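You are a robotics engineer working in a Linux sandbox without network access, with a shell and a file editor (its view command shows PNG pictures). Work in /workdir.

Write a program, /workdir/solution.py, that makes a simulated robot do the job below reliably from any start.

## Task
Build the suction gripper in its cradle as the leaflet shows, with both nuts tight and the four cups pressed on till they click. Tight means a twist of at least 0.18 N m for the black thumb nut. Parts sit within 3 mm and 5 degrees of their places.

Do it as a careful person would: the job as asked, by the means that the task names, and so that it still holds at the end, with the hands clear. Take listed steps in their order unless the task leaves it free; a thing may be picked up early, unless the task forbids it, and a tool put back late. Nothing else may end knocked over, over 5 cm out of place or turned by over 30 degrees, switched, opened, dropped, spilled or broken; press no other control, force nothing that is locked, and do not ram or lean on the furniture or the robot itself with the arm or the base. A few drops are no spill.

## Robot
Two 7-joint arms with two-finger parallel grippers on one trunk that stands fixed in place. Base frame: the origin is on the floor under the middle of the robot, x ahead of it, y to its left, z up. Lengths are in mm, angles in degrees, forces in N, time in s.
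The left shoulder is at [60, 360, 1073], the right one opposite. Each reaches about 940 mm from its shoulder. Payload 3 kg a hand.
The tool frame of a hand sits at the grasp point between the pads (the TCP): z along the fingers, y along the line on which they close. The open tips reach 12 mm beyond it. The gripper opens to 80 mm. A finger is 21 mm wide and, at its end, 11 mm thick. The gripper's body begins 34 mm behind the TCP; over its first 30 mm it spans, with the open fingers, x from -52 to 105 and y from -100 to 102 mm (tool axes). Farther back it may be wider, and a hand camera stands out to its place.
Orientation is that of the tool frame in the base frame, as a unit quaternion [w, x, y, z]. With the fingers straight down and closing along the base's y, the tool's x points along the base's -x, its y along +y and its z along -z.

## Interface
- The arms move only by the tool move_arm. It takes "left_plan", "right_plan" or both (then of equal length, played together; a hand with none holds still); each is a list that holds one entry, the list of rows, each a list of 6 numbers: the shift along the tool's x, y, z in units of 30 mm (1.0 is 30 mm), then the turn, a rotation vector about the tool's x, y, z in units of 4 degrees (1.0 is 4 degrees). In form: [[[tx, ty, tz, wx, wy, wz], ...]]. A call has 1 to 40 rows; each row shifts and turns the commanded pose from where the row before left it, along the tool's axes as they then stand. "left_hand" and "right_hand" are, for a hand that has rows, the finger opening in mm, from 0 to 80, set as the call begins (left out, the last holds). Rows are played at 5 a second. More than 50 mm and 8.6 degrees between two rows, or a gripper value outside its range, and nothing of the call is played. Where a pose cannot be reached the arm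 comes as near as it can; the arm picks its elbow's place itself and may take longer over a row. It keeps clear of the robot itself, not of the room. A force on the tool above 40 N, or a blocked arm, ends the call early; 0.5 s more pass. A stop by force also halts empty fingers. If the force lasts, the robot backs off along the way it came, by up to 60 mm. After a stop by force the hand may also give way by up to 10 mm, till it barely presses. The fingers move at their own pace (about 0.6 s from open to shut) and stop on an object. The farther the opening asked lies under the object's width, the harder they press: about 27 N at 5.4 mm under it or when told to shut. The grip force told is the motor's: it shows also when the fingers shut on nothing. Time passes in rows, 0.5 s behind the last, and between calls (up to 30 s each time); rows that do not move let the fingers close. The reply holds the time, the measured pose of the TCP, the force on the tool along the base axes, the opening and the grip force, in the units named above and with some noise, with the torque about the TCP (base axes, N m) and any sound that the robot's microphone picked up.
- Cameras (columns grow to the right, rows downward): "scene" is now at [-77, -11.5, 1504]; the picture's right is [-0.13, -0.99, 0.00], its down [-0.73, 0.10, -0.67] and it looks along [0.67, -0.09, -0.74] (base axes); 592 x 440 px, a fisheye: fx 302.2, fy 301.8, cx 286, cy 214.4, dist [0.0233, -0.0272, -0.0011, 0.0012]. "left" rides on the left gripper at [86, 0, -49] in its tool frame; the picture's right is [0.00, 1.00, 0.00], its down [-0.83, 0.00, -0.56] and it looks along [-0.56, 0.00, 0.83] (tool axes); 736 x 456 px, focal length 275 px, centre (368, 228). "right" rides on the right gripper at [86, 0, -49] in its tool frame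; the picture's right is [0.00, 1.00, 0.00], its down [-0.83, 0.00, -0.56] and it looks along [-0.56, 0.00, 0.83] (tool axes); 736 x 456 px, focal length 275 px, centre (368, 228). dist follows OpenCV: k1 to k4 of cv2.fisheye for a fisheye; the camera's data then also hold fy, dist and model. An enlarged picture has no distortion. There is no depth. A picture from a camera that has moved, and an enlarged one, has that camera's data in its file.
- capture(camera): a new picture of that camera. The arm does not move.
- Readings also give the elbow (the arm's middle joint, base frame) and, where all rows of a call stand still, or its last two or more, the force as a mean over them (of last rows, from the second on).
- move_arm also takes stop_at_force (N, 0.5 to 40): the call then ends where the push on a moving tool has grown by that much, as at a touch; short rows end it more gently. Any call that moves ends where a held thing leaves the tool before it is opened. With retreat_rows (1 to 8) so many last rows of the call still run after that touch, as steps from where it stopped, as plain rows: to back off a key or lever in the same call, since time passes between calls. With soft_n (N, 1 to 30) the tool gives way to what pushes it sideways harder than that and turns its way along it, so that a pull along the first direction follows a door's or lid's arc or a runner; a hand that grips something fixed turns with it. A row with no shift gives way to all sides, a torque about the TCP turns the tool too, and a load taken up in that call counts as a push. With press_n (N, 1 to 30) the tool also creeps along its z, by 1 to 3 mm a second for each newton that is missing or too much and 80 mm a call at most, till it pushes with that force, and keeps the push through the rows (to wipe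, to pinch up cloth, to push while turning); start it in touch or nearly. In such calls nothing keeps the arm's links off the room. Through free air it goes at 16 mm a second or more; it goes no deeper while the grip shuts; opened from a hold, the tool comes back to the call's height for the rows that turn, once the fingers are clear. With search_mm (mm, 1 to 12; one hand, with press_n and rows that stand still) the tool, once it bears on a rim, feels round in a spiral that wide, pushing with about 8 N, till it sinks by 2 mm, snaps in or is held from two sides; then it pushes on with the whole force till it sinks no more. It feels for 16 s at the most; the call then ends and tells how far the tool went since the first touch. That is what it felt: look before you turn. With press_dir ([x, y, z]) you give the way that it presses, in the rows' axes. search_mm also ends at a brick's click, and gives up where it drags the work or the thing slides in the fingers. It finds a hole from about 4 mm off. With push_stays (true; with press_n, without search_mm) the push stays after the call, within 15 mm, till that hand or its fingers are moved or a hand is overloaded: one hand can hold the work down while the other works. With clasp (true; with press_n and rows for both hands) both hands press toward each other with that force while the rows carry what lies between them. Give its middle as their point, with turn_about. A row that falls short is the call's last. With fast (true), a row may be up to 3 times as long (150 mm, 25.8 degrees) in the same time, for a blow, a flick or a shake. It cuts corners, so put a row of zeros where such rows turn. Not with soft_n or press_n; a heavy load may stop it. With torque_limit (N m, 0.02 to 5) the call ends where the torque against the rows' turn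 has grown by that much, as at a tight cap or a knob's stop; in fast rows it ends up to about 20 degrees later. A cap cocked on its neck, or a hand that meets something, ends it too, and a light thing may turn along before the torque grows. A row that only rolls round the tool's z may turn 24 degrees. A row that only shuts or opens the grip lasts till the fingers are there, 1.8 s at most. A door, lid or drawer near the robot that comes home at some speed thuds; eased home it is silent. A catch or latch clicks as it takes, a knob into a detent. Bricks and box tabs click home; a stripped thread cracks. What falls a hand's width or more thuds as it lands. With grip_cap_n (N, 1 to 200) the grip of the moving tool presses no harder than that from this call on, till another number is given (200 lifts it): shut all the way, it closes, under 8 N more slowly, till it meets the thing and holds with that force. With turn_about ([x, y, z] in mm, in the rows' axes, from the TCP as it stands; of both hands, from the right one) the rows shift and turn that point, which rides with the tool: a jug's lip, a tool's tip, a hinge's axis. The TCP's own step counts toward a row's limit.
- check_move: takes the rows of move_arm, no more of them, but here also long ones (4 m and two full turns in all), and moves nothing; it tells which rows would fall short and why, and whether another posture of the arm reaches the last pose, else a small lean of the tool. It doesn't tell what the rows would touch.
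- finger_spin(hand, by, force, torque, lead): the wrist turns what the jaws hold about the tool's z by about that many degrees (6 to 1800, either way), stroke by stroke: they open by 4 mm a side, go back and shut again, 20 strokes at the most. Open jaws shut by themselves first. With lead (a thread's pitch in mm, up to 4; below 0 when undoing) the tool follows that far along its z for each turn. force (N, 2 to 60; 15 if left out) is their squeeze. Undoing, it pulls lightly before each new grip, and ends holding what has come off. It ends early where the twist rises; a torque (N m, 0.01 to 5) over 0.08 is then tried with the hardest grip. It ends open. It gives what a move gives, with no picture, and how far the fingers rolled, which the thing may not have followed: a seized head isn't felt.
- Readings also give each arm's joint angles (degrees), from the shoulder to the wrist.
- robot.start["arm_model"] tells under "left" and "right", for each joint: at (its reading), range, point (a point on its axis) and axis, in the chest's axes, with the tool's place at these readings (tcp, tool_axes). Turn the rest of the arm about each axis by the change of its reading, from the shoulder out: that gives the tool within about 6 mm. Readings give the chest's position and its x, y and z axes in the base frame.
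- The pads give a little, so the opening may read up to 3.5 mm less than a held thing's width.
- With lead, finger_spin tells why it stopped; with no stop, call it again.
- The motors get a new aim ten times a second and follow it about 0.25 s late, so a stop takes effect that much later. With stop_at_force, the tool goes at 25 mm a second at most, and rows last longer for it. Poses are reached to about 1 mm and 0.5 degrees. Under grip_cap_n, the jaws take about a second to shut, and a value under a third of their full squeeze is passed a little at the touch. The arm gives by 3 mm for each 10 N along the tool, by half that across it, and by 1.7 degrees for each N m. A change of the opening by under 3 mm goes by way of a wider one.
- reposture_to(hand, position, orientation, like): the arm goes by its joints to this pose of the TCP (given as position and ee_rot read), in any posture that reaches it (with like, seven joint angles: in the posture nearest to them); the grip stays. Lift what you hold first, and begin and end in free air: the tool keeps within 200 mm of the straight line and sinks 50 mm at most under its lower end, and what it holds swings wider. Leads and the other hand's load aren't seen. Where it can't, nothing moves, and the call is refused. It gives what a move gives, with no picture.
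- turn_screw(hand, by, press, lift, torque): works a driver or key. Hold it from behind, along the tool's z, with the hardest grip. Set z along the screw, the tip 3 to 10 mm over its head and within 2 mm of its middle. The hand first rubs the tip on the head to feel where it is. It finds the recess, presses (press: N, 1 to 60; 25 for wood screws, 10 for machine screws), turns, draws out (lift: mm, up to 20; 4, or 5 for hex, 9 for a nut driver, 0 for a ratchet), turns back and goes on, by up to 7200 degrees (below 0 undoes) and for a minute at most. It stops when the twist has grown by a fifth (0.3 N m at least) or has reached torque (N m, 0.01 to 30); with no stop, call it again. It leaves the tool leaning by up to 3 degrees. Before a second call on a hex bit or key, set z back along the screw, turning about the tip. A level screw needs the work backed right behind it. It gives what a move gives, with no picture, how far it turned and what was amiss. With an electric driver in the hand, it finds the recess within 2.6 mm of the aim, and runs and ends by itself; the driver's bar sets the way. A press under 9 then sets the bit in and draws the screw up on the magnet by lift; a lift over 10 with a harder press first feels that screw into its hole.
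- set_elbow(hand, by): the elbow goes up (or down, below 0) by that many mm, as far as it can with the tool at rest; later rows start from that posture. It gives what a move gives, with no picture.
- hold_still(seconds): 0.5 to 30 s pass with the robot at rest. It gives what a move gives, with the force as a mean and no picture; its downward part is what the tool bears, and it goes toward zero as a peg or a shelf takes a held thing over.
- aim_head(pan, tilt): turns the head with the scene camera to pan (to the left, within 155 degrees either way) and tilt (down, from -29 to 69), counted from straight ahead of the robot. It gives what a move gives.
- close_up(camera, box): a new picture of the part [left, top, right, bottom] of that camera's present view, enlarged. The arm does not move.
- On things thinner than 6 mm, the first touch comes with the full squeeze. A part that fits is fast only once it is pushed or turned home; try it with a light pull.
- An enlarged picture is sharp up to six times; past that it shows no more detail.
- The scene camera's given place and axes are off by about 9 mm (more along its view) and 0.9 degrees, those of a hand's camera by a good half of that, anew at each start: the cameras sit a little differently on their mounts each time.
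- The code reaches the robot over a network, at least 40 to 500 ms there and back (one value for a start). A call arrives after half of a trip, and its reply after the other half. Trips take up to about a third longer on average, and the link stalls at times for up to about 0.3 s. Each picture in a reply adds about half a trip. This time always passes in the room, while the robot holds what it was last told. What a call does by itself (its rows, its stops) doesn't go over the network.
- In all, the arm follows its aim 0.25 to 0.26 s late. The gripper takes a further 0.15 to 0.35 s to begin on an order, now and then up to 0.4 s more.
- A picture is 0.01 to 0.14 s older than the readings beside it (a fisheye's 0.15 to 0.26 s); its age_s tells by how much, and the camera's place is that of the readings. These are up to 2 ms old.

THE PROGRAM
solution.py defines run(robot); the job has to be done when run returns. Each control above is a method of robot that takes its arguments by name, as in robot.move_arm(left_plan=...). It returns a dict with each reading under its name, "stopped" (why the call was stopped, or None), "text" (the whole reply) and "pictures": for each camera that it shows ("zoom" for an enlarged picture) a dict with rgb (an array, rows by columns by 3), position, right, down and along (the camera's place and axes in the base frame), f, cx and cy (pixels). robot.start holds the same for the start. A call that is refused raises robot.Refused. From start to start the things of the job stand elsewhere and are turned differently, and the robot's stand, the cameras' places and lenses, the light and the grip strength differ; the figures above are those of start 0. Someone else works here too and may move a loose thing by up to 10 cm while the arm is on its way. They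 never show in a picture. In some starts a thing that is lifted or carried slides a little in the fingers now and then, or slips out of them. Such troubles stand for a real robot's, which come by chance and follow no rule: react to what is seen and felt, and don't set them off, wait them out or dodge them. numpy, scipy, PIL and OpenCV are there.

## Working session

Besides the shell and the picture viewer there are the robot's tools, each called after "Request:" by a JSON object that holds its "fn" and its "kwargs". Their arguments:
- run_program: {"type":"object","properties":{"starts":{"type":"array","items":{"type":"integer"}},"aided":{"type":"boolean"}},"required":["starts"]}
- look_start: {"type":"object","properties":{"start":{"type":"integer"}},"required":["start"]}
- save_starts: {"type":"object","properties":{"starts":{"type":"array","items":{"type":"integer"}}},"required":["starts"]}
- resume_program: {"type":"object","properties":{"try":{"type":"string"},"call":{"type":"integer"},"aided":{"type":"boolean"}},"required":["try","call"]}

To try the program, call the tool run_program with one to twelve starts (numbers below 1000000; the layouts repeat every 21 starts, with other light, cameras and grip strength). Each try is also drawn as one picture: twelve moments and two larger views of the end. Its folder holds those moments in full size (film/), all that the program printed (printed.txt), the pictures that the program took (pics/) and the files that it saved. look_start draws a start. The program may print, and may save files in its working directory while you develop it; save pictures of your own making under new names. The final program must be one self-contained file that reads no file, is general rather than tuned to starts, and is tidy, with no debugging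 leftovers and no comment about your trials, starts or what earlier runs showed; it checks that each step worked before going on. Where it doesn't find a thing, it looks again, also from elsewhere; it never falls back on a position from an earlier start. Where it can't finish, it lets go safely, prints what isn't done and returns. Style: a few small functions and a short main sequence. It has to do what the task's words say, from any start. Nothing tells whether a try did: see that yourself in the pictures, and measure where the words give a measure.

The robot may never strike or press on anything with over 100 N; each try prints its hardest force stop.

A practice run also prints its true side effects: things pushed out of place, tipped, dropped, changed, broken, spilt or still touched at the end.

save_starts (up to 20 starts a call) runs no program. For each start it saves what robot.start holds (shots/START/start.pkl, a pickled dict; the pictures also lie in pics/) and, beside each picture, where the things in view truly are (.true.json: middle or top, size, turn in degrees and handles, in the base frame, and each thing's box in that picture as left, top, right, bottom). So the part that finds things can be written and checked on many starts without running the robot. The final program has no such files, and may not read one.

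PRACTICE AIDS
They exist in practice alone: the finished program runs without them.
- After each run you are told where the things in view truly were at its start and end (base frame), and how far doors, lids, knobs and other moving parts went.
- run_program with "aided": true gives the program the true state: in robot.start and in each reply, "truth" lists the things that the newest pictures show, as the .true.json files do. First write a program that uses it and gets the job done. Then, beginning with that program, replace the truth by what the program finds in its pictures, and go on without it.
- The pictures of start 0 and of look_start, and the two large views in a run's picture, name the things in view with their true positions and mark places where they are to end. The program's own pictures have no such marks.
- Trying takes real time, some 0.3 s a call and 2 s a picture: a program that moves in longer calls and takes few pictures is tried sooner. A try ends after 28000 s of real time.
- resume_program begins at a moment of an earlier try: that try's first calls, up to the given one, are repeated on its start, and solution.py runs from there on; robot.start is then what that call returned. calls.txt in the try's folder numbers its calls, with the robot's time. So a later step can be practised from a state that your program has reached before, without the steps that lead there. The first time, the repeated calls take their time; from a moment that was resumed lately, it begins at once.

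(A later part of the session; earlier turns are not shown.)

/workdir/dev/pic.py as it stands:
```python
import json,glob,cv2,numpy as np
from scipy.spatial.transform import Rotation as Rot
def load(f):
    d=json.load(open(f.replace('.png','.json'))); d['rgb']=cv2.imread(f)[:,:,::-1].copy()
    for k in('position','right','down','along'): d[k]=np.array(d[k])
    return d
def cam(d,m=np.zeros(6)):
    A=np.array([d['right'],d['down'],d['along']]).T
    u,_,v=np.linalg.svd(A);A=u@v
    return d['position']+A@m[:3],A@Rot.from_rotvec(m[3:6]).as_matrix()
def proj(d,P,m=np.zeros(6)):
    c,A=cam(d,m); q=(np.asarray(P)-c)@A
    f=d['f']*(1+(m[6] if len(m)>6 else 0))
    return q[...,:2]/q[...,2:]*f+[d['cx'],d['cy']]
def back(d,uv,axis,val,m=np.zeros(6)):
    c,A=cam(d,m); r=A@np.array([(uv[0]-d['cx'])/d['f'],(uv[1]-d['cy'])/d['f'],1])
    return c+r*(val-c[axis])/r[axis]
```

```bash
cd /workdir; cat dev/src/30_hand.py dev/src/40_plan.py
```

```text
# ---------------------------------------------------------------- the arms

PAD = np.array([10.5, 0, 12])       # half of a pad, in the tool's axes
FINGER = np.vstack([slab((-10.5, 10.5), (0, 11), (-12, 12)), slab((-10.5, 10.5), (5, 25), (-34, -27))])
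HULL = np.vstack([slab(x, (-y, y), z, spacing=8) for x, y, z in (     # the skin of the gripper's body and the camera
    ((-25, 25), 103, (-34, -34)), ((-34, -34), 103, (-38, -38)), ((-44, -44), 85, (-46, -46)), ((-48, -48), 85, (-53, -53)),
    ((33, 33), 103, (-45, -45)), ((44, 44), 85, (-53, -53)), ((-51, -51), 85, (-100, -60)), ((51, 51), 85, (-100, -60)),
    ((-53, -39), 17, (-55, -41)), ((70, 100), 17, (-48, -48)), ((108, 116), 17, (-74, -66)))]
    + [slab((-40, 40), (y, y), (-110, -46), spacing=8) for y in (-102, 102)])
DOME = 56 * (turn("z", np.arange(0, 360, 30))[:, None] @ turn("y", [30, 55, 80]) @ -UP).reshape(-1, 3)
GAP, TIGHT_GAP = 18, 9              # how much wider than a part the fingers open
STILL = [0.0] * 6


def fingers(opening):
    return [(FINGER + (0, opening / 2, 0)) * (1, side, 1) for side in (-1, 1)]


class Hand:
    """One arm with its gripper and camera."""
    STRETCH = 715.0                 # shoulder to wrist, nearly straight

    def __init__(self, robot, bench, name):
        self.robot, self.bench, self.name = robot, bench, name
        self.side = 1 if name == "left" else -1
        self.shoulder = np.array(robot.start["chest position"]) + robot.start["arm_model"][name]["point"][0]
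        self.reply = robot.start
        self.aim = self.pose
        self.camera = self.pose.inverse() @ camera_pose(robot.start["pictures"][name])
        self.mount, self.cradle, self.wood = np.zeros(6), None, None
        self.load, self.parked, self.clicked, self.lost = None, False, False, False

    def reading(self, what):
        return self.reply[f"{self.name}_{what}"]

    @property
    def pose(self):
        w, x, y, z = self.reading("ee_rot")
        return Pose(np.array(self.reading("position")), Rotation.from_quat([x, y, z, w]).as_matrix())

    def roll(self, p, R):
        """The tool's turn about the vertical, from the middle of the wrist's range."""
        yaw = np.degrees(np.arctan2(-R[..., 1, 0] - R[..., 0, 1], R[..., 1, 1] - R[..., 0, 0]))
        return (yaw - bearing(p - self.shoulder) + 45 * self.side + 180) % 360 - 180

    def slack(self, p, R):
        """How far the arm is from being stretched out at these tool poses."""
        z = R[..., 2]
        arm = p - 207 * z - self.shoulder
        along = (arm * z).sum(-1)
        across = np.linalg.norm(arm - along[..., None] * z, axis=-1)
        return self.STRETCH - np.hypot(along, across - 88)

    def wrist(self, tools):
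        """Points under the wrist and the forearm, at each of a row of tool poses."""
        z = tools.R[..., 2]
        hinge = unit(np.cross(z, self.shoulder - tools.p))
        wrist = tools.p - 207 * z + 88 * np.cross(hinge, z)
        balls = [tools.p - 140 * z, tools.p - 200 * z, *(wrist + hinge * side for side in (-75, 0, 75)),
                 wrist + 90 * unit(self.shoulder - wrist)]
        return np.hstack([ball[:, None] + DOME for ball in balls])

    def effort(self, tools, opening, ground, touch=0):
        """How awkward each of a row of tool poses is; inf where the arm can't take it or the hand has no room.

        touch is how far the fingertips may be kept from their goal by something under them.
        """
        z, out = tools.R[..., 2], unit((tools.p - self.shoulder) * (1, 1, 0))
        outward, sideways = (np.degrees(np.arcsin(np.clip((z * way).sum(-1), -1, 1))) for way in (out, np.cross(UP, out)))
        slack, roll, lean = self.slack(*tools), np.abs(self.roll(*tools)), tilt(-z)
        able = (slack > 0) & (lean < 46) & (roll + np.abs(sideways) < 155) & (outward < np.maximum(5, 55 - 0.18 * slack))
        effort = np.where(able, lean + roll / 20 + 10 * ramp(slack, 25, 0) + 40 * ramp(slack, 6, 0), np.inf)
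        near, wide = ground.clearance(tools.pick(able).spread(np.vstack([np.vstack(fingers(opening)) - touch * UP, HULL])))
        room = (near > 1) & (ground.clearance(self.wrist(tools.pick(able)))[1] > 1)
        effort[able] += np.where(room, 12 * (wide < 1), np.inf)
        bumps = sum(ramp(np.linalg.norm(bump.way_to(tools) * (3, 3, 0.3, 2, 2, 1), axis=-1), 70, 25) for bump in self.bench.bumps)
        return effort + np.where(bumps < 1.5, 60 * bumps, np.inf)

    def between(self, start, goal, step):
        """The poses on the way to a goal, which keep the wrist within its range."""
        ends = [np.r_[q.p, swing(-UP, q.R[:, 2]), self.roll(*q) + bearing(q.p - self.shoulder) - 45 * self.side]
                for q in (start, goal)]
        change = ends[1] - ends[0]
        way = np.linspace(*ends, int(max(np.linalg.norm(change[:3]) / step, np.linalg.norm(change[3:]) / 7)) + 2)
        return Pose(way[:, :3], rotation(way[:, 3:6]) @ turn("z", way[:, 6]) @ DOWN)

    def ask(self, control, **arguments):
        try:
            return control(**arguments)
        except self.robot.Refused as refusal:
            raise Failed(f"the robot refused: {refusal}") from None

    def call(self, control, goal=None, **arguments):
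        """Use a control of the robot; returns why it was stopped, or None.

        The joints stick a little, so only half of a small miss is taken as the error of the commanded pose.
        """
        self.reply, self.parked = self.ask(control, **arguments), False
        self.aim = self.pose
        if goal and not self.reply["stopped"] and np.linalg.norm(goal.way_to(self.pose)) < 6:
            self.aim = goal.moved(goal.way_to(self.pose) / 2)
        self.clicked |= "snap" in self.reply["text"]
        if self.load and (abs(self.reading("opening") - self.load.width) > 5 or "left the tool" in self.reply["text"]):
            kind, self.load, self.lost = self.load.kind, None, True
            raise Failed(f"the {kind.name} has left the fingers")
        return self.reply["stopped"]

    def play(self, rows, opening=None, **options):
        if opening is not None:
            options[f"{self.name}_hand"] = float(opening)
        for first in range(0, len(rows), 40):
            if self.call(self.robot.move_arm, **{f"{self.name}_plan": [rows[first:first + 40]]}, **options):
                break
        return self.reply["stopped"]

    def rows(self, path, step):
        rows = []
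        for start, goal in zip([self.aim, *path], path):
            way = self.between(start, goal, step)
            for i in range(len(way.p) - 1):
                row = way.pick(i).inverse() @ way.pick(i + 1)
                rows.append([*(row.p / 30).tolist(), *(Rotation.from_matrix(row.R).as_rotvec(degrees=True) / 4).tolist()])
            rows.append(STILL)
        return rows + [STILL]

    def move(self, *path, step=35, **options):
        stopped = self.play(self.rows(path, step), goal=path[-1], **options)
        if stopped:
            self.bench.bumps.append(path[-1])
            raise Failed(f"the {self.name} arm was {stopped}")

    def feel(self, goal, step, force):
        """Move until the goal or a touch; returns whether something was touched."""
        return bool(self.play(self.rows([goal], step), goal=goal, stop_at_force=force))

    def travel(self, goal, **options):
        """Go up, across and down to the goal, high enough to clear everything; gently with a load."""
        way = self.between(*(q.raised(TABLE - q.p[2]) for q in (self.pose, goal)), 8)
        load = [self.load.held.apply(self.load.kind.points)] if self.load else []
        points = way.spread(np.vstack([*fingers(self.reading("opening")), *fingers(80), HULL, *load]))
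        height = 15 - min(self.bench.ground().clearance(np.hstack([points, self.wrist(way)]))[1].min(),
                          points[..., 2].min() - TABLE - 45)
        rise, fall = way.pick(0).raised(height), way.pick(-1).raised(height)
        self.move(*[rise] * int(rise.p[2] > self.pose.p[2]), *[fall] * int(fall.p[2] > goal.p[2]), goal,
                  step=10 if load else 35, **options)

    def park(self):
        if not self.parked:
            self.travel(Pose(np.array([400, 420 * self.side, TABLE + 300]), DOWN))
        self.parked = True

    def picture(self, target, span):
        """An enlarged picture that shows at least span mm around the target."""
        x, y, depth = (self.pose @ self.camera).inverse().apply(target)
        half = np.clip(275 * span / depth / 2, 38, 228) * np.array([736 / 456, 1])
        middle = np.clip(np.array([x, y]) * 275 / depth + (368, 228), half, (736, 456) - half)
        box = [int(round(v)) for v in (*(middle - half), *(middle + half))]
        picture = self.ask(self.robot.close_up, camera=self.name, box=box)["pictures"]["zoom"]
        axes = camera_pose(picture).R
        view = View(picture, Pose(self.pose.p + axes @ self.camera.R.T @ self.camera.p, axes), self.mount)
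        for finger in () if self.load else fingers(self.reading("opening") - 3) + fingers(self.reading("opening") + 3):
            view.blank(self.pose.apply(finger * (1.15, 1, 1) + UP))
        return view

    def viewpoint(self, target, distance, around, lean):
        """A tool pose that aims the camera at the target, leaning out as far as the reach demands."""
        out = bearing(target - self.shoulder)
        for extra in range(0, 41, 4):
            R = turn("z", out) @ turn("y", -extra) @ turn("z", -around * self.side) @ turn("y", lean) @ DOWN
            eye, along = R @ self.camera.p, R @ self.camera.R[:, 2]
            p = target - eye - along * max(distance, (target[2] - eye[2] - TABLE - 135) / along[2])
            if self.slack(p, R) > 15:
                break
        return Pose(p, R)

    def look(self, target, span, distance, around=0, lean=0):
        self.travel(self.viewpoint(target, distance, around, lean), opening=80)
        return self.picture(target, span)


# ---------------------------------------------------------------- planning

# A way to take a part: the tool's pose, the part's pose in the tool, and the fingers' opening on it and around it.
Hold = namedtuple("Hold", "effort kind tool held width opening")
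# What to do with a part: it goes to a seat, or else to a bare spot.
Plan = namedtuple("Plan", "effort hand part hold seat spot")
LEFT_LYING = 250                    # the effort that a part will still take if it is not set down upright


def easiest(options):
    return min((option for option in options if option and option.effort < np.inf),
               key=lambda option: option.effort, default=None)


def first(options):
    return next(filter(None, options), None)


def hold_by(hand, part, ground, grip, lean, short=0, high=0, touch=0):
    """The easiest way to take the part by a grip, with the fingers leaning so against its axis; or None.

    They may also stop short of it, or high on it, and take it with their tips.
    """
    R = turn("y", lean) @ DOWN
    grasp = grip.pose @ Pose(np.array([short * np.sign(lean), 0, high + np.abs(R[2]) @ PAD - PAD[2]]), R)
    tools = part.pose @ part.kind.spins @ grasp
    floor = max(part.points[:, 2].min(), TABLE) + 2.9
    rise = np.maximum(floor - tools.spread(np.vstack(fingers(grip.width + GAP)))[..., 2].min(1), 0)
    inside = -rise[:, None] * tools.R[:, 2] * (1, 0, 1)
    tools = tools.raised(rise)
    extra = np.where((np.abs(inside) > 0.85 * PAD + 1e-6).any(1), np.inf, 3 * (short + high) + 15 * (grip is not part.kind.grips[0]))
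    for gap in (GAP, TIGHT_GAP):
        effort = hand.effort(tools, grip.width + gap, ground, touch) + extra + 2 * (GAP - gap)
        best = effort.argmin()
        if effort[best] < np.inf:
            held = Pose(inside[best], np.eye(3)) @ grasp.inverse()
            return Hold(effort[best], part.kind, tools.pick(best), held, grip.width, grip.width + gap)
    return None


def straight_holds(hand, part, ground, touch=0):
    """The ways to take the part in which it can go onto its pin."""
    grip = part.kind.grips[0]
    leans = range(-part.kind.lean, part.kind.lean + 1, 10) if part.tilt < 15 else ()
    return list(filter(None, (hold_by(hand, part, ground, grip, lean, touch=touch) for lean in leans)))


def holds(hand, part, ground):
    """The plain ways to take the part at all or, if there are none, the delicate ones."""
    plain = [(lean, 0, 0) for lean in range(-120, 121, 10)]
    plain += [(lean, 8, 0) for lean in (-40, -30, 30, 40) if part.tilt < 15]
    delicate = product(range(-45, 46, 3), (0, 6), (0, 4, 8)) if part.tilt < 15 else product(range(-125, 126, 10), [0], [0])
    return first(list(filter(None, (hold_by(hand, part, ground, grip, *way) for grip, way in product(part.kind.grips, ways))))
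                 for ways in (plain, delicate)) or []


def onto_seat(hand, hold, seat, ground):
    """The effort of bringing a held part to its seat, and the part's pose there."""
    targets = seat @ hold.kind.spins
    effort = hand.effort(targets @ hold.held.inverse(), hold.width + GAP, ground, touch=6)
    return effort.min(), Pose(seat.p, targets.R[effort.argmin()])


def onto_spot(hand, hold, spot, ground):
    """The effort of setting a held part down on a spot, and its pose there.

    It is left upright, or leaning so little that it rights itself, or else on its side
    and crosswise to the arm, from where it is easily stood up.
    """
    heading, lean = grid(np.arange(0, 360, 15), np.arange(-40, 41, 10)).reshape(-1, 2).T
    R = turn("z", heading) @ turn("y", lean) @ DOWN @ hold.held.R
    off = (tilt(R[..., 2]) + 45) % 90 - 45
    R, off = R[np.abs(off) < 23], off[np.abs(off) < 23]
    if not len(R):
        return np.inf, None
    targets = hold.kind.resting(R, *spot)
    room = ground.room[ground.bench.cells(targets.spread(hold.kind.points[::5]))].min(1)
    lengthwise = np.abs(R[..., 2] @ unit((spot - hand.shoulder) * (1, 1, 0)))
    effort = hand.effort(targets @ hold.held.inverse(), hold.width + GAP, ground) + 3 * np.abs(off)
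    effort += (hold.kind.fallen(R) > 45) * (LEFT_LYING + 60 * lengthwise) + np.where(room > 15, 0, np.inf)
    return effort.min(), targets.pick(effort.argmin())


def direct_plans(hands, part, seats, ground):
    """The ways to take the part straight to one of the seats."""
    for hand in hands:
        for hold, seat in product(straight_holds(hand, part, ground), seats):
            where = hand.cradle @ pose(*seat)
            effort = hold.effort + onto_seat(hand, hold, where, ground)[0] + np.linalg.norm(where.p - part.middle) / 25
            if effort < np.inf:
                yield Plan(effort, hand, part, hold, seat, None)


def bare_spots(hand, near, ground):
    """Spots of bare wood within the hand's reach, the near, roomy and comfortable ones first."""
    spots, room = Bench.SPOTS[::12, ::12].reshape(-1, 3), ground.room[::12, ::12].ravel()
    slack = hand.slack(spots, DOWN)
    order = np.argsort(np.linalg.norm(spots - near, axis=1) - 6 * np.minimum(room, 70) - 2 * np.minimum(slack, 70))
    return spots[order[((room > 34) & (slack > -40))[order]]]


def can_be_stood_up(hand, part, spot, ground):
    return any(onto_spot(hand, hold, spot, ground)[0] < LEFT_LYING
               for hold in holds(hand, part, ground) if part.kind.fallen(DOWN @ hold.held.R) < 63)


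def relay_plan(hands, part, seats):
    """An easy way to stand the part where it can be taken to one of the seats when its turn comes, or None."""
    def plan(hand, ways, spot):
        there = Part(part.kind, pose(*spot, bearing(part.pose.R[:, 0])))
        if not any(direct_plans([other for other in hands if other.slack(there.middle, DOWN) > 10], there, seats, later)):
            return None
        best = easiest(Plan(hold.effort + onto_spot(hand, hold, spot, now)[0], hand, part, hold, None, spot) for hold in ways)
        there = best and Part(part.kind, onto_spot(hand, best.hold, spot, now)[1])
        if there and there.tilt > 45 and not can_be_stood_up(hand, there, spot, now):
            return None if there.covers(part) else best._replace(effort=best.effort + 200)
        return best

    now, later = hands[0].bench.ground(part), hands[0].bench.ground(part, ahead=part.kind)
    plans = []
    for hand in hands:
        if ways := holds(hand, part, now):
            found = filter(None, (plan(hand, ways, spot) for spot in bare_spots(hand, part.middle, now)[:250]))
            plans += islice(found, 3 if part.tilt < 45 else 12)
    return easiest(plans)


def awkward(hands, part):
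    """Whether no hand could take the part straight to a seat when its turn comes."""
    part.handy = part.handy or any(direct_plans(hands, part, part.kind.seats, hands[0].bench.ground(part, ahead=part.kind)))
    return not part.handy


def blockers(hands, part):
    """The neighbours without which there would be room to take the part."""
    bench = hands[0].bench
    return (other for other in bench.loose if 0 < np.linalg.norm(other.middle - part.middle) < 140
            and any(holds(hand, part, bench.ground(part, other)) for hand in hands))


def best_plan(hands, kind, seats):
    """What to do next so that a part of this kind gets to one of the seats, or None.

    Awkward parts are moved first, while what is built is still low.
    """
    bench = hands[0].bench
    due = [part for part in bench.loose if part.kind is kind]
    return (first(relay_plan(hands, part, part.kind.seats) for part in bench.loose if awkward(hands, part))
            or easiest(plan for part in due for plan in direct_plans(hands, part, seats, bench.ground(part)))
            or easiest(relay_plan(hands, part, seats) for part in due)
            or first(relay_plan(hands, other, other.kind.seats) for part in due for other in blockers(hands, part)))
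```

```bash
cd /workdir; cat dev/src/50_look.py dev/src/60_steps.py; cat dev/debug.py dev/build.sh
```

```text
# ---------------------------------------------------------------- looking

def get_bearings(hand):
    """Find the cradle and calibrate the hand's camera on it."""
    for x, y, offset in ((720, 60, 0), (760, -60, 25), (650, 200, -25)):
        view = hand.look(np.array([x, y * hand.side, TABLE]), 600, 380)
        hand.wood = bench_colour(view)
        rough = find_cradle(view, hand.wood)
        if rough:
            views = [hand.look(rough.p + 35 * UP, 230, distance, around + offset, lean)
                     for distance, around, lean in ((250, -60, 0), (280, 20, -15), (250, 110, 10), (260, 180, 25))]
            hand.mount, hand.cradle = calibrate(views, rough)
        if hand.cradle:
            hand.bench.cradle = hand.cradle
            return
    raise Failed("the cradle was not found")


def scan(hand, target, around=0):
    """Look at a stretch of the bench and note the bare wood and the loose parts there."""
    bench = hand.bench
    view = hand.look(target * (1, 1, 0) + TABLE * UP, 290, 280, around)
    bench.note_wood(view)
    bench.hide(view)
    found = [part for kind in filter(bench.missing, KINDS) for part in find_parts(kind, view, hand.wood, target, 110)]
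    bench.loose = distinct(bench.loose + [part for part in found if bench.within(part.middle)])


def survey(hand, around=0):
    """Scan the hand's half of the bench."""
    for row, x in enumerate((-120, 20, 160)):
        for y in (90, 280, 470)[::(-1) ** row]:
            scan(hand, hand.cradle.apply((x, y * hand.side, 0)), around)


def close_view(hand, kind, middle, around):
    return hand.look(middle, 2 * kind.radius + 40, 200, around)


def in_depth(part, view):
    """The poses, nearer and farther, in which the part would look much the same in that view."""
    ray = part.middle - view.camera.p
    return [Pose(part.pose.p + ray * rise / ray[2], part.pose.R) for rise in (0, *np.arange(-10.5, 11, 1.4))]


def settled(kind, where):
    """A measured pose, made to rest on the bench or on a plate where it nearly does."""
    if kind is SLEEVE and where.R[2, 2] < 0:
        where = where @ Pose(2 * kind.middle, DOWN)
    R = turn("z", bearing(where.R[:, 0])) if tilt(where.R[:, 2]) < 4 else where.R
    low = where.apply(kind.points)[:, 2].min()
    floor = TABLE if low < TABLE + 4 else TABLE + PLATE[2] if low < TABLE + 12 else low
    return kind.resting(R, *where.apply(kind.middle)[:2], floor)


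def locate(hand, part):
    """Measure a loose part from two sides; returns whether it is there, and else strikes it from the list."""
    bench, kind, views, found = hand.bench, part.kind, [], []
    bench.forget(part)
    for around in (0, 150, 75):
        views.append(close_view(hand, kind, part.middle, around))
        found += [in_depth(seen, views[-1]) for seen in find_parts(kind, views[-1], hand.wood, part.middle, 10)]
        if len(views) > 1 and found:
            break
    score, where = max((best_fit(kind, guesses, views, RESTING) for guesses in found), key=lambda f: f[0], default=(0, None))
    log("locate", kind.name, score, len(found), where and where.apply(kind.middle), where and tilt(where.R[:, 2]), truth(part.middle))
    if score > 0.45:
        bench.loose = distinct(bench.loose + [Part(kind, settled(kind, where), Part.MEASURED)])
    return score > 0.45


def check_unmoved(hand, part):
    """From above the part, make sure that it still stands where it was measured."""
    view = hand.picture(part.middle, 2 * part.kind.radius + 20)
    score, where = fit(part.kind, part.pose, [view], np.eye(6))
    log("unmoved", score, where.apply(part.kind.middle) - part.middle, truth(part.middle))
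    if score < 0.35 or np.linalg.norm(where.apply(part.kind.middle) - part.middle) > 3:
        hand.bench.forget(part)
        raise Failed(f"the {part.kind.name} has been moved")


def measure_load(hand):
    """See how the part lies between the pads, where it may have slid or swung."""
    kind, tool = hand.load.kind, hand.pose
    view = hand.picture((tool @ hand.load.held).apply(kind.middle), 2 * kind.radius + 25)
    guesses = [(tool @ Pose(np.zeros(3), turn("y", swung)) @ hand.load.held).raised(-drop)
               for drop in (0, *np.arange(-3, 12, 1.4)) for swung in (0, -4, 4, -8, 8, -13, 13)]
    score, where = best_fit(kind, guesses, [view], block_diag(tool.R * (0.7, 0.5, 1.5), tool.R * (1, 2, 0.5)))
    log("load", score, hand.load.held.way_to(tool.inverse() @ where), where.apply(kind.middle), truth(tool.p))
    if score < 0.3:
        raise Failed(f"the {kind.name} lies badly in the fingers")
    hand.load = hand.load._replace(held=tool.inverse() @ where)


def on_pin(hand, kind, seat):
    """The part that sits at or above a seat, or None."""
    views = [close_view(hand, kind, seat.apply(kind.middle), around) for around in (150, 0)]
    guesses = [seat @ pose(x, y, z) for z in np.arange(0, kind.pin.height, 1.5)
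               for x, y in ((0, 0), (-1.5, 0), (1.5, 0), (0, -1.5), (0, 1.5))]
    score, where = best_fit(kind, guesses, views, np.diag([2, 2, 2, 1, 1, 2.0]))
    log("on_pin", kind.name, score, hand.cradle.inverse().apply(where.p), tilt(where.R[:, 2]), bearing(where.R[:, 0]), truth(where.apply(kind.middle)))
    return Part(kind, where, score) if score > 0.45 else None


def measure_seat(hand, kind, seat):
    """A seat's pose, from its pin: the beam has some play in the cradle, and so has a bar between its ribs."""
    seat, tip = hand.cradle @ pose(*seat), kind.pin.height * UP
    views = [close_view(hand, kind.pin, seat.apply(kind.pin.middle), around) for around in (0, 130)]
    guesses = [seat @ pose(x, y, 0) for x, y in product((0, -1.5, 1.5, -3, 3), repeat=2)]
    score, where = best_fit(kind.pin, guesses, views, np.diag([2, 2, 0.5, 0.1, 0.1, 0.1]))
    log("seat", score, seat.inverse().apply(where.apply(tip)) - tip)
    return Pose(np.r_[where.apply(tip)[:2], seat.p[2]], seat.R) if score > 0.4 else seat


# ---------------------------------------------------------------- handling

def grasp(hand, part, hold):
    """Come down around the part and shut the fingers on it."""
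    hand.travel(hold.tool.raised(50), opening=hold.opening)
    check_unmoved(hand, part)
    hand.move(hold.tool.raised(38), step=8)
    if hand.feel(hold.tool, 5, 5) and hand.pose.p[2] > hold.tool.p[2] + 3:
        log("bump", hand.pose.p - hold.tool.p, hand.reading("contact_force"), hand.reading("moment"))
        hand.bench.bumps.append(hold.tool)
        raise Failed(f"the hand met something beside the {part.kind.name}")
    short = hold.tool.inverse().apply(hand.pose.p) * (1, 0, 1)
    log("grasp", hold.tool.inverse().apply(hand.pose.p), hand.reply["stopped"])
    hand.load = hold._replace(held=Pose(hold.held.p - short, hold.held.R))
    hand.bench.forget(part)
    hand.play([STILL] * 2, opening=0, goal=hand.aim)
    log("shut", hand.reading("opening"), hand.reading("finger_force"), hand.reading("contact_force"))


def let_go(hand):
    """Open the fingers a little, if they press, and rise clear."""
    hand.load = None
    if hand.reading("finger_force") > 3:
        hand.play([STILL] * 2, opening=min(hand.reading("opening") + GAP, 80), goal=hand.aim)
    hand.move(hand.pose.raised(45), step=10)


def set_down(hand, spots):
    """Stand the held part on the first of these spots that will do."""
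    kind, ground = hand.load.kind, hand.bench.ground()
    for spot in spots:
        effort, target = onto_spot(hand, hand.load, spot, ground)
        if effort < np.inf:
            hand.travel((target @ hand.load.held.inverse()).raised(20))
            hand.feel((target @ hand.load.held.inverse()).raised(-3), 2, 3)
            log("set down", spot, (hand.pose @ hand.load.held).p - target.p, tilt(target.R[:, 2]), hand.reply["stopped"] and "stopped")
            let_go(hand)
            upright = kind.fallen(target.R) < 45
            hand.bench.loose.append(Part(kind, pose(*target.p[:2], TABLE, bearing(target.R[:, 0])) if upright else target))
            return
    raise Failed(f"there is no place to put the {kind.name} down")


def press(hand, force, **options):
    """Push straight down, whichever way the tool leans."""
    hand.play([STILL] * 8, press_n=force, press_dir=(-hand.pose.R[2]).tolist(), **options)
    log("  press", force, options, hand.pose.p, hand.reading("contact_force"))


def peck(hand, tool):
    """Feel down toward the tool's pose from just above the pin; returns how far the tool stays from there."""
    hand.move(tool.raised(hand.load.kind.pin.height + 3), step=3)
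    hand.feel(tool.raised(-2), 1.5, 4)
    log("  felt", hand.pose.p - tool.p, hand.reading("contact_force"), hand.reply["stopped"] and "stopped")
    return hand.pose.p - tool.p


def start_nut(hand, tool):
    """Set the nut on the tip of its stud, anew if the arm has strayed; returns whether it can be spun on."""
    if tilt(-tool.R[:, 2]) > 3 or np.linalg.norm(hand.load.held.p[:2]) > 2:
        return False
    return any(np.hypot(x, y) < 0.9 and gap < NUT.pin.height + 2 for x, y, gap in (peck(hand, tool) for _ in range(4)))


def slide_on(hand, tool):
    """Slide the held part down its pin, a little to the side where it bears on the tip; returns whether it went on.

    A bar is not pushed, for the loose beam would tip under it.
    """
    kind = hand.load.kind
    for aside, heading in [(0, 0)] * 2 + list(product((1.2, 2.4), (0, 180, 90, 270))):
        gap = peck(hand, Pose(tool.p + aside * turn("z", heading)[:, 0], tool.R))[2]
        if gap > 4 and kind is not BAR:
            hand.feel(hand.pose.raised(-gap - 2), 1.5, 10)
            log("  pushed", hand.pose.p - tool.p, hand.reading("contact_force"))
        if hand.pose.p[2] - tool.p[2] < kind.pin.height - 4:
            return True
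    return False


def put_on(hand, seat):
    """Carry the held part to its seat and put it over the pin."""
    kind = hand.load.kind
    for _ in range(2):
        effort, target = onto_seat(hand, hand.load, seat, hand.bench.ground())
        if effort == np.inf:
            break
        hand.travel((target @ hand.load.held.inverse()).raised(kind.pin.height + 14))
        measure_load(hand)
        tool = target @ hand.load.held.inverse()
        hand.move(tool.raised(kind.pin.height + 8), step=3)
        if (start_nut if kind is NUT else slide_on)(hand, tool):
            return
    raise Failed(f"the {kind.name} did not go onto its pin")


def tighten(hand):
    """Run the nut in the fingers down its stud; returns whether it came tight."""
    hand.load = None
    for torque in (0.28, 0.28, 0.24, 0.22):
        stopped = hand.call(hand.robot.finger_spin, hand=hand.name, by=1200, force=15, torque=torque, lead=1.0)
        log("spin", hand.reply["fingers rolled"], stopped, hand.pose.p)
        if stopped and "torque asked for" in stopped:
            return True
    return False


def fasten(hand):
    """Make the held part fast on its pin and let go; returns whether that was felt or heard."""
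    kind, fast = hand.load.kind, True
    if kind is NUT:
        fast = tighten(hand)
    elif kind is CUP:
        for force in (12, 25):
            if force == 12 or not hand.clicked:
                press(hand, force)
        fast = hand.clicked
    let_go(hand)
    return fast


def recover(hand, place):
    """After a mishap: put down what is still held, or else get clear and see what lies around."""
    places = [hand.pose.p, place] if hand.lost else [place]
    for _ in range(3):
        try:
            if hand.load:
                return set_down(hand, bare_spots(hand, hand.pose.p, hand.bench.ground()))
            let_go(hand)
            for target, around in product(places, (0, 150)):
                scan(hand, target, around)
            return
        except Failed as trouble:
            print(f"Trying again: {trouble}.")
            places = [hand.pose.p]
    raise GaveUp(f"the {hand.name} hand can't get free")


# ---------------------------------------------------------------- the job

def use(hand, hands):
    """Get the other arm out of the way."""
    for other in hands:
        if other is not hand:
            other.park()
    hand.lost = hand.clicked = False
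    return hand


def take_stock(hands):
    """Measure the parts that were only glimpsed, and the likeliest doubtful ones as long as some are missing."""
    bench = hands[0].bench
    for _ in range(24):
        vague = [part for part in bench.loose
                 if part.score < Part.MEASURED and (part.score >= Part.SURE or bench.missing(part.kind))]
        if not vague:
            break
        part = max(vague, key=lambda part: (min(part.score, Part.SURE), -part.middle[1]))
        hand = use(min(hands, key=lambda hand: np.linalg.norm(hand.shoulder - part.middle)), hands)
        if not locate(hand, part) and part.score >= Part.SURE:
            scan(hand, part.middle, 75)
    bench.loose = [part for part in bench.loose if part.score == Part.MEASURED]


def choose(hands, kind, seats):
    """The next thing to do for this kind of part; the bench is searched again if there is nothing."""
    bench = hands[0].bench
    for around in (None, 50, 150):
        if around:
            log("RESURVEY", [(part.kind.name[-3:], part.middle[:2].round().astype(int).tolist(), round(part.score, 2), round(part.tilt)) for part in bench.loose])
            bench.loose = [part for part in bench.loose if part.kind is not kind]
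            for hand in hands:
                survey(use(hand, hands), around)
        take_stock(hands)
        plan = best_plan(hands, kind, seats)
        if plan:
            return plan
    raise GaveUp(f"no {kind.name} was found within reach")


def push_home(hand, part):
    """Take hold of a part that sits loose or high on its pin and make it fast."""
    hold = easiest(straight_holds(hand, part, hand.bench.ground(), touch=6))
    if not hold:
        raise Failed(f"the {part.kind.name} can't be taken on its pin")
    grasp(hand, part, hold)
    if part.kind is not NUT:
        press(hand, 15, search_mm=2)
    return fasten(hand)


def mount(plan):
    """Bring the planned part to its seat and make it fast; returns it as it is seen there, or None."""
    hand, kind, fast = plan.hand, plan.part.kind, False
    seat = measure_seat(hand, kind, plan.seat)
    grasp(hand, plan.part, plan.hold)
    try:
        put_on(hand, seat)
        fast = fasten(hand)
    except Failed as trouble:
        print(f"Trying again: {trouble}.")
        recover(hand, plan.part.middle)
    for tries_left in (2, 1, 0):
        part = on_pin(hand, kind, seat)
        if not part or (fast or kind in (BAR, SLEEVE)) and part.pose.p[2] < seat.p[2] + 2:
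            return part
        fast = tries_left and push_home(hand, part)
    raise GaveUp(f"a {kind.name} is on its pin but not fast")


def carry_out(plan):
    """Move the part as planned; returns it if it is mounted now."""
    hand, part = plan.hand, plan.part
    log("PLAN", part.kind.name, hand.name, plan.seat or plan.spot[:2], "from %d,%d e%d lean%d roll%d slack%d open%d" % (*part.middle[:2], plan.effort, tilt(-plan.hold.tool.R[:, 2]), hand.roll(*plan.hold.tool), hand.slack(*plan.hold.tool), plan.hold.opening))
    if plan.seat:
        return mount(plan)
    grasp(hand, part, plan.hold)
    return set_down(hand, [plan.spot])


def mount_all(hands, kind):
    """One step of the leaflet: all the parts of a kind."""
    seats = list(kind.seats)
    for _ in range(60):
        plan = choose(hands, kind, seats)
        hand = use(plan.hand, hands)
        try:
            if part := carry_out(plan):
                hand.bench.mounted.append(part)
                seats.remove(plan.seat)
        except Failed as trouble:
            print(f"Trying again: {trouble}.")
            recover(hand, plan.part.middle)
        if not seats:
            return
    raise GaveUp(f"a {kind.name} could not be mounted")


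def withdraw(hand):
    """Put down what the hand still holds and take the arm away."""
    try:
        if hand.load:
            recover(hand, hand.pose.p)
        hand.park()
    except (Failed, GaveUp) as trouble:
        print(f"The {hand.name} arm is not clear: {trouble}.")


def run(robot):
    bench = Bench()
    hands = [Hand(robot, bench, name) for name in ("left", "right")]
    try:
        for hand in hands:
            get_bearings(use(hand, hands))
            survey(hand)
        for kind in KINDS:
            mount_all(hands, kind)
        print("The suction gripper is built.")
    except (Failed, GaveUp) as trouble:
        print(f"Not finished: {trouble}.")
    for hand in hands:
        withdraw(hand)


np.set_printoptions(precision=2, suppress=True, linewidth=250)
import time as _t
_t0, _c0 = _t.time(), _t.process_time()
_state = dict(wait=0, clock=0, pics=0, calls=0, truth={})
_run, _print = run, print


def print(*a):
    def f(x):
        if isinstance(x, (float, np.floating)): return "%.2f" % x
        if isinstance(x, tuple): return "(" + ",".join(map(f, x)) + ")"
        if isinstance(x, list): return "[" + " ".join(map(f, x)) + "]"
        return str(x)
    _lines.append("%4.0f c%d p%d [w%.0f r%.0f u%.0f] " % (_state["clock"], _state["calls"], _state["pics"], _t.time() - _t0, _state["wait"], _t.process_time() - _c0) + " ".join(map(f, a)))
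    open("log.txt", "a").write(_lines[-1] + "\n")


_lines = []
LIMIT = 2700
log = print


def truth(p):
    t = _state.get("seen") or []
    x = min(t, key=lambda x: np.linalg.norm(np.array(x["centre"]) - p), default=None)
    return x and "T:%s %d,%d,%d t%d" % (x["name"][-3:], *x["centre"], x["tilt"])


class Spy:
    def __init__(self, robot):
        self._r, self.start, self.Refused = robot, robot.start, robot.Refused
        self._views = []

    def __getattr__(self, name):
        def call(**k):
            t = _t.time()
            r = getattr(self._r, name)(**k)
            _state["wait"] += _t.time() - t
            open("times.txt", "a").write("%d %s %.1f %.1f\n" % (_state["calls"] + 1, name, r.get("clock", _state["clock"]) - _state["clock"], _t.time() - t))
            _state["calls"] += 1
            if _state["clock"] > LIMIT or sum("RESURVEY" in l for l in _lines) > 2: raise SystemError("debug cap")
            if r.get("truth"): _state["truth"] = r["truth"]
            if name == "close_up": _state["seen"] = r.get("truth")
            _state["clock"] = r.get("clock", _state["clock"])
            if name == "close_up": _state["pics"] += 1
            for l in r["text"].split("\n"):
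                if l.startswith("heard") or "short" in l or "reach" in l: print("   !", l[:200])
            if r["stopped"] and "as much as was asked" not in r["stopped"] and name == "move_arm": print("   !", r["stopped"][:200])
            return r
        return call


_picture = Hand.picture
_meta = []


def _pic(self, target, span):
    import json
    v = _picture(self, target, span)
    held = self.load and [self.load.kind.name, self.load.held.p.tolist(), self.load.held.R.tolist()]
    open("views.jsonl", "a").write(json.dumps(dict(n=_state["pics"], hand=self.name, tcp=self.pose.p.tolist(), R=self.pose.R.tolist(), given=[v.given.p.tolist(), v.given.R.tolist()],
         mount=self.mount.tolist(), target=np.asarray(target).tolist(), opening=self.reading("opening"), held=held, truth=_state.get("seen"),
         wood=None if self.wood is None else self.wood.tolist(), cradle=self.cradle and [self.cradle.p.tolist(), self.cradle.R.tolist()])) + "\n")
    return v


Hand.picture = _pic


def run(robot):
    import traceback
    try:
        _run(Spy(robot))
    except Exception:
        print(traceback.format_exc())
        _print(traceback.format_exc()[-200:])
    _print("\n".join(l[:140] for l in _lines if any(k in l for k in ("finished", "built")))[-300:])
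#!/bin/sh
# debug build: dev/build.sh [extra files]; final build: dev/build.sh final
cd /workdir
if [ "$1" = final ]; then cat dev/src/*.py | grep -v '^ *log(' > solution.py; else cat dev/src/*.py dev/debug.py "$@" > solution.py; fi
python3 -m py_compile solution.py && wc -l solution.py
```

```bash
cd /workdir; ls runs | tail -30; cat dev/lg.sh; cat dev/plantest.py; cat dev/offline.py
```

```text
017_start19
017_start3
017_start5
017_start6
017_start7
017_start8
018_start0
018_start10
018_start12
018_start13
018_start17
018_start19
018_start20
018_start3
018_start5
018_start6
018_start7
018_start8
019_start0
019_start1
019_start11
019_start12
019_start14
019_start19
019_start2
019_start4
019_start5
019_start6
019_start8
019_start9
#!/bin/sh
# dev/lg.sh run [width]
sed 's/ c[0-9]* \(p[0-9]*\) \[w[0-9]* r[0-9]* u[0-9]*\]/ \1/' /workdir/runs/$1/log.txt | grep -v '^ *File\|^ *~\|^    [a-z_]' | cut -c1-${2:-200}
exec(open('/workdir/dev/offline.py').read())
class Rob: pass
def layout(s):
    T={}
    for f in glob.glob(f'/workdir/shots/{s}/pics/*.true.json'):
        for t in json.load(open(f))['things']: T[(t['name'],tuple(t['centre']))]=t
    return list(T.values())
def setup(s,lying=None):
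    r=Rob(); r.start=pickle.load(open(f'/workdir/shots/{s}/start.pkl','rb'))
    T=layout(s); b=Bench()
    beam=[t for t in T if 'beam' in t['name']]
    c=beam[0]['centre'] if beam else {0:(714,-129),18:(749,47)}[s]
    b.cradle=pose(c[0],c[1],TABLE)
    l=b.cradle.inverse().apply(b.SPOTS); x,y=l[...,0],l[...,1]
    b.bare=(b.SPOTS[...,0]>520)&(abs(y)<650)&(x<450)&~((abs(x)<88)&(abs(y)<119))&~((x>260)&(abs(y)<220))&~((abs(x-85)<52)&(abs(y-260)<52))&~((abs(x-72)<64)&(abs(y+285)<64))
    for t in T:
        n=t['name'].split()[-1]
        if n in KN:
            k=KN[n]; tl=t['tilt'] if t['tilt']>15 else 0
            R=turn('z',t['yaw']+90*(k is BAR) if lying is None or not tl else lying)@turn('x',tl)
            b.loose.append(Part(k,k.resting(R,*t['centre'][:2],748 if t['foot_top_z'][0]>745 else 740)))
    hands=[Hand(r,b,n) for n in('left','right')]
    for h in hands: h.cradle=b.cradle
    return b,hands
def lean(R): return tilt(-R[:,2])
def sim(s,lying=None,shake=None):
    b,hands=setup(s,lying); out=[]; t0=time.time()
    import os
    f=f'/tmp/bench_017_start{s}.pkl'
    if os.path.exists(f): b.bare=pickle.load(open(f,'rb'))[2]
    if shake: shake(b)
    for k in KINDS:
        seats=list(k.seats); n=0
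        while seats and n<8+4*(k is not BAR):
            n+=1
            p=best_plan(hands,k,seats)
            if not p: out.append(f'NOPLAN {k.name} {[((q.middle-b.cradle.p).round(),round(q.tilt)) for q in b.loose if q.kind is k]}'); break
            g=b.ground(p.part); b.loose.remove(p.part); c=p.part.kind.name.split()[-1][0]+p.hand.name[0].upper()+'%.0f'%lean(p.hold.tool.R)+'!'*(p.hold.opening<p.hold.width+GAP)
            if p.seat:
                seats.remove(p.seat); b.mounted.append(Part(k,b.cradle@pose(*p.seat))); out.append(c)
            else:
                e,t=onto_spot(p.hand,p.hold,p.spot,g); up=p.part.kind.fallen(t.R)<45
                b.loose.append(Part(p.part.kind,pose(*p.spot,bearing(t.R[:,0])) if up else t))
                out.append(f'[{c}w{p.hold.width} s{p.hand.slack(*p.hold.tool):.0f} {p.part.middle[0]:.0f},{p.part.middle[1]:.0f}>{lean((t@p.hold.held.inverse()).R):.0f}/{tilt(t.R[:,2]):.0f} @{p.spot[0]:.0f},{p.spot[1]:.0f}]')
        if n==8 and seats: out.append('LOOP'); break
    print(s,'%.0fs'%(time.time()-t0),' '.join(out),flush=True)
if __name__=='__main__':
    for s in map(int,sys.argv[1:]): sim(s)
import sys,glob,json,time; sys.path.insert(0,'/workdir/dev')
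import pic
exec(''.join(open(f).read() for f in sorted(glob.glob('/workdir/dev/src/*.py'))))
np.set_printoptions(precision=2,suppress=True,linewidth=170)
def draw(view,items,at=None,span=None,size=240):
    im=np.nan_to_num(view.image).astype(np.uint8)[:,:,::-1].copy()
    sc=1; o=np.zeros(2)
    if at is not None:
        h=span/2*view.f/np.linalg.norm(at-view.camera.p); c=view.pixels(at); sc=size/2/h; o=c-h
        im=cv2.warpAffine(im,np.array([[sc,0,-o[0]*sc],[0,sc,-o[1]*sc]]),(size,size))
    for kind,where,txt in items:
        P,_,_=kind.outline(where,view); uv=(view.pixels(P)-o)*sc
        for u in uv: cv2.circle(im,(int(u[0]*8),int(u[1]*8)),5,(0,255,0),-1,shift=3)
        cv2.putText(im,txt,(2,12) if at is not None else tuple(uv.mean(0).astype(int)),0,.4,(255,0,255),1)
    return im
def sheet(ims,cols,f='/tmp/a.png'):
    ims=list(ims); ims+= [np.zeros_like(ims[0])]*(-len(ims)%cols)
    cv2.imwrite(f,np.vstack([np.hstack(ims[i:i+cols]) for i in range(0,len(ims),cols)]))
import pickle
KN={'bar':BAR,'nut':NUT,'sleeve':SLEEVE,'cup':CUP}
KIND={k.name:k for k in KINDS}
def P2(x): return x and Pose(*map(np.array,x))
class Run:
    def __init__(s,name):
        s.d='/workdir/runs/'+name
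        s.meta={m['n']:m for m in map(json.loads,open(s.d+'/views.jsonl'))}
        s.files=sorted(glob.glob(s.d+'/pics/*zoom.png'),key=lambda f:int(f.split('/')[-1].split('_')[0]))
    def view(s,n,mount=None):
        m=s.meta[n]; v=View(pic.load(s.files[n-1]),P2(m['given']),np.array(m['mount']) if mount is None else mount)
        v.tcp=Pose(np.array(m['tcp']),np.array(m['R'])); v.m=m; v.cradle=P2(m['cradle']); v.wood=m['wood'] and np.array(m['wood']); v.target=np.array(m['target'])
        if m['held']: v.kind=KIND[m['held'][0]]; v.held=P2(m['held'][1:])
        else:
            for f in fingers(m['opening']-3)+fingers(m['opening']+3): v.blank(v.tcp.apply(f*(1.15,1,1)+UP))
        return v
```

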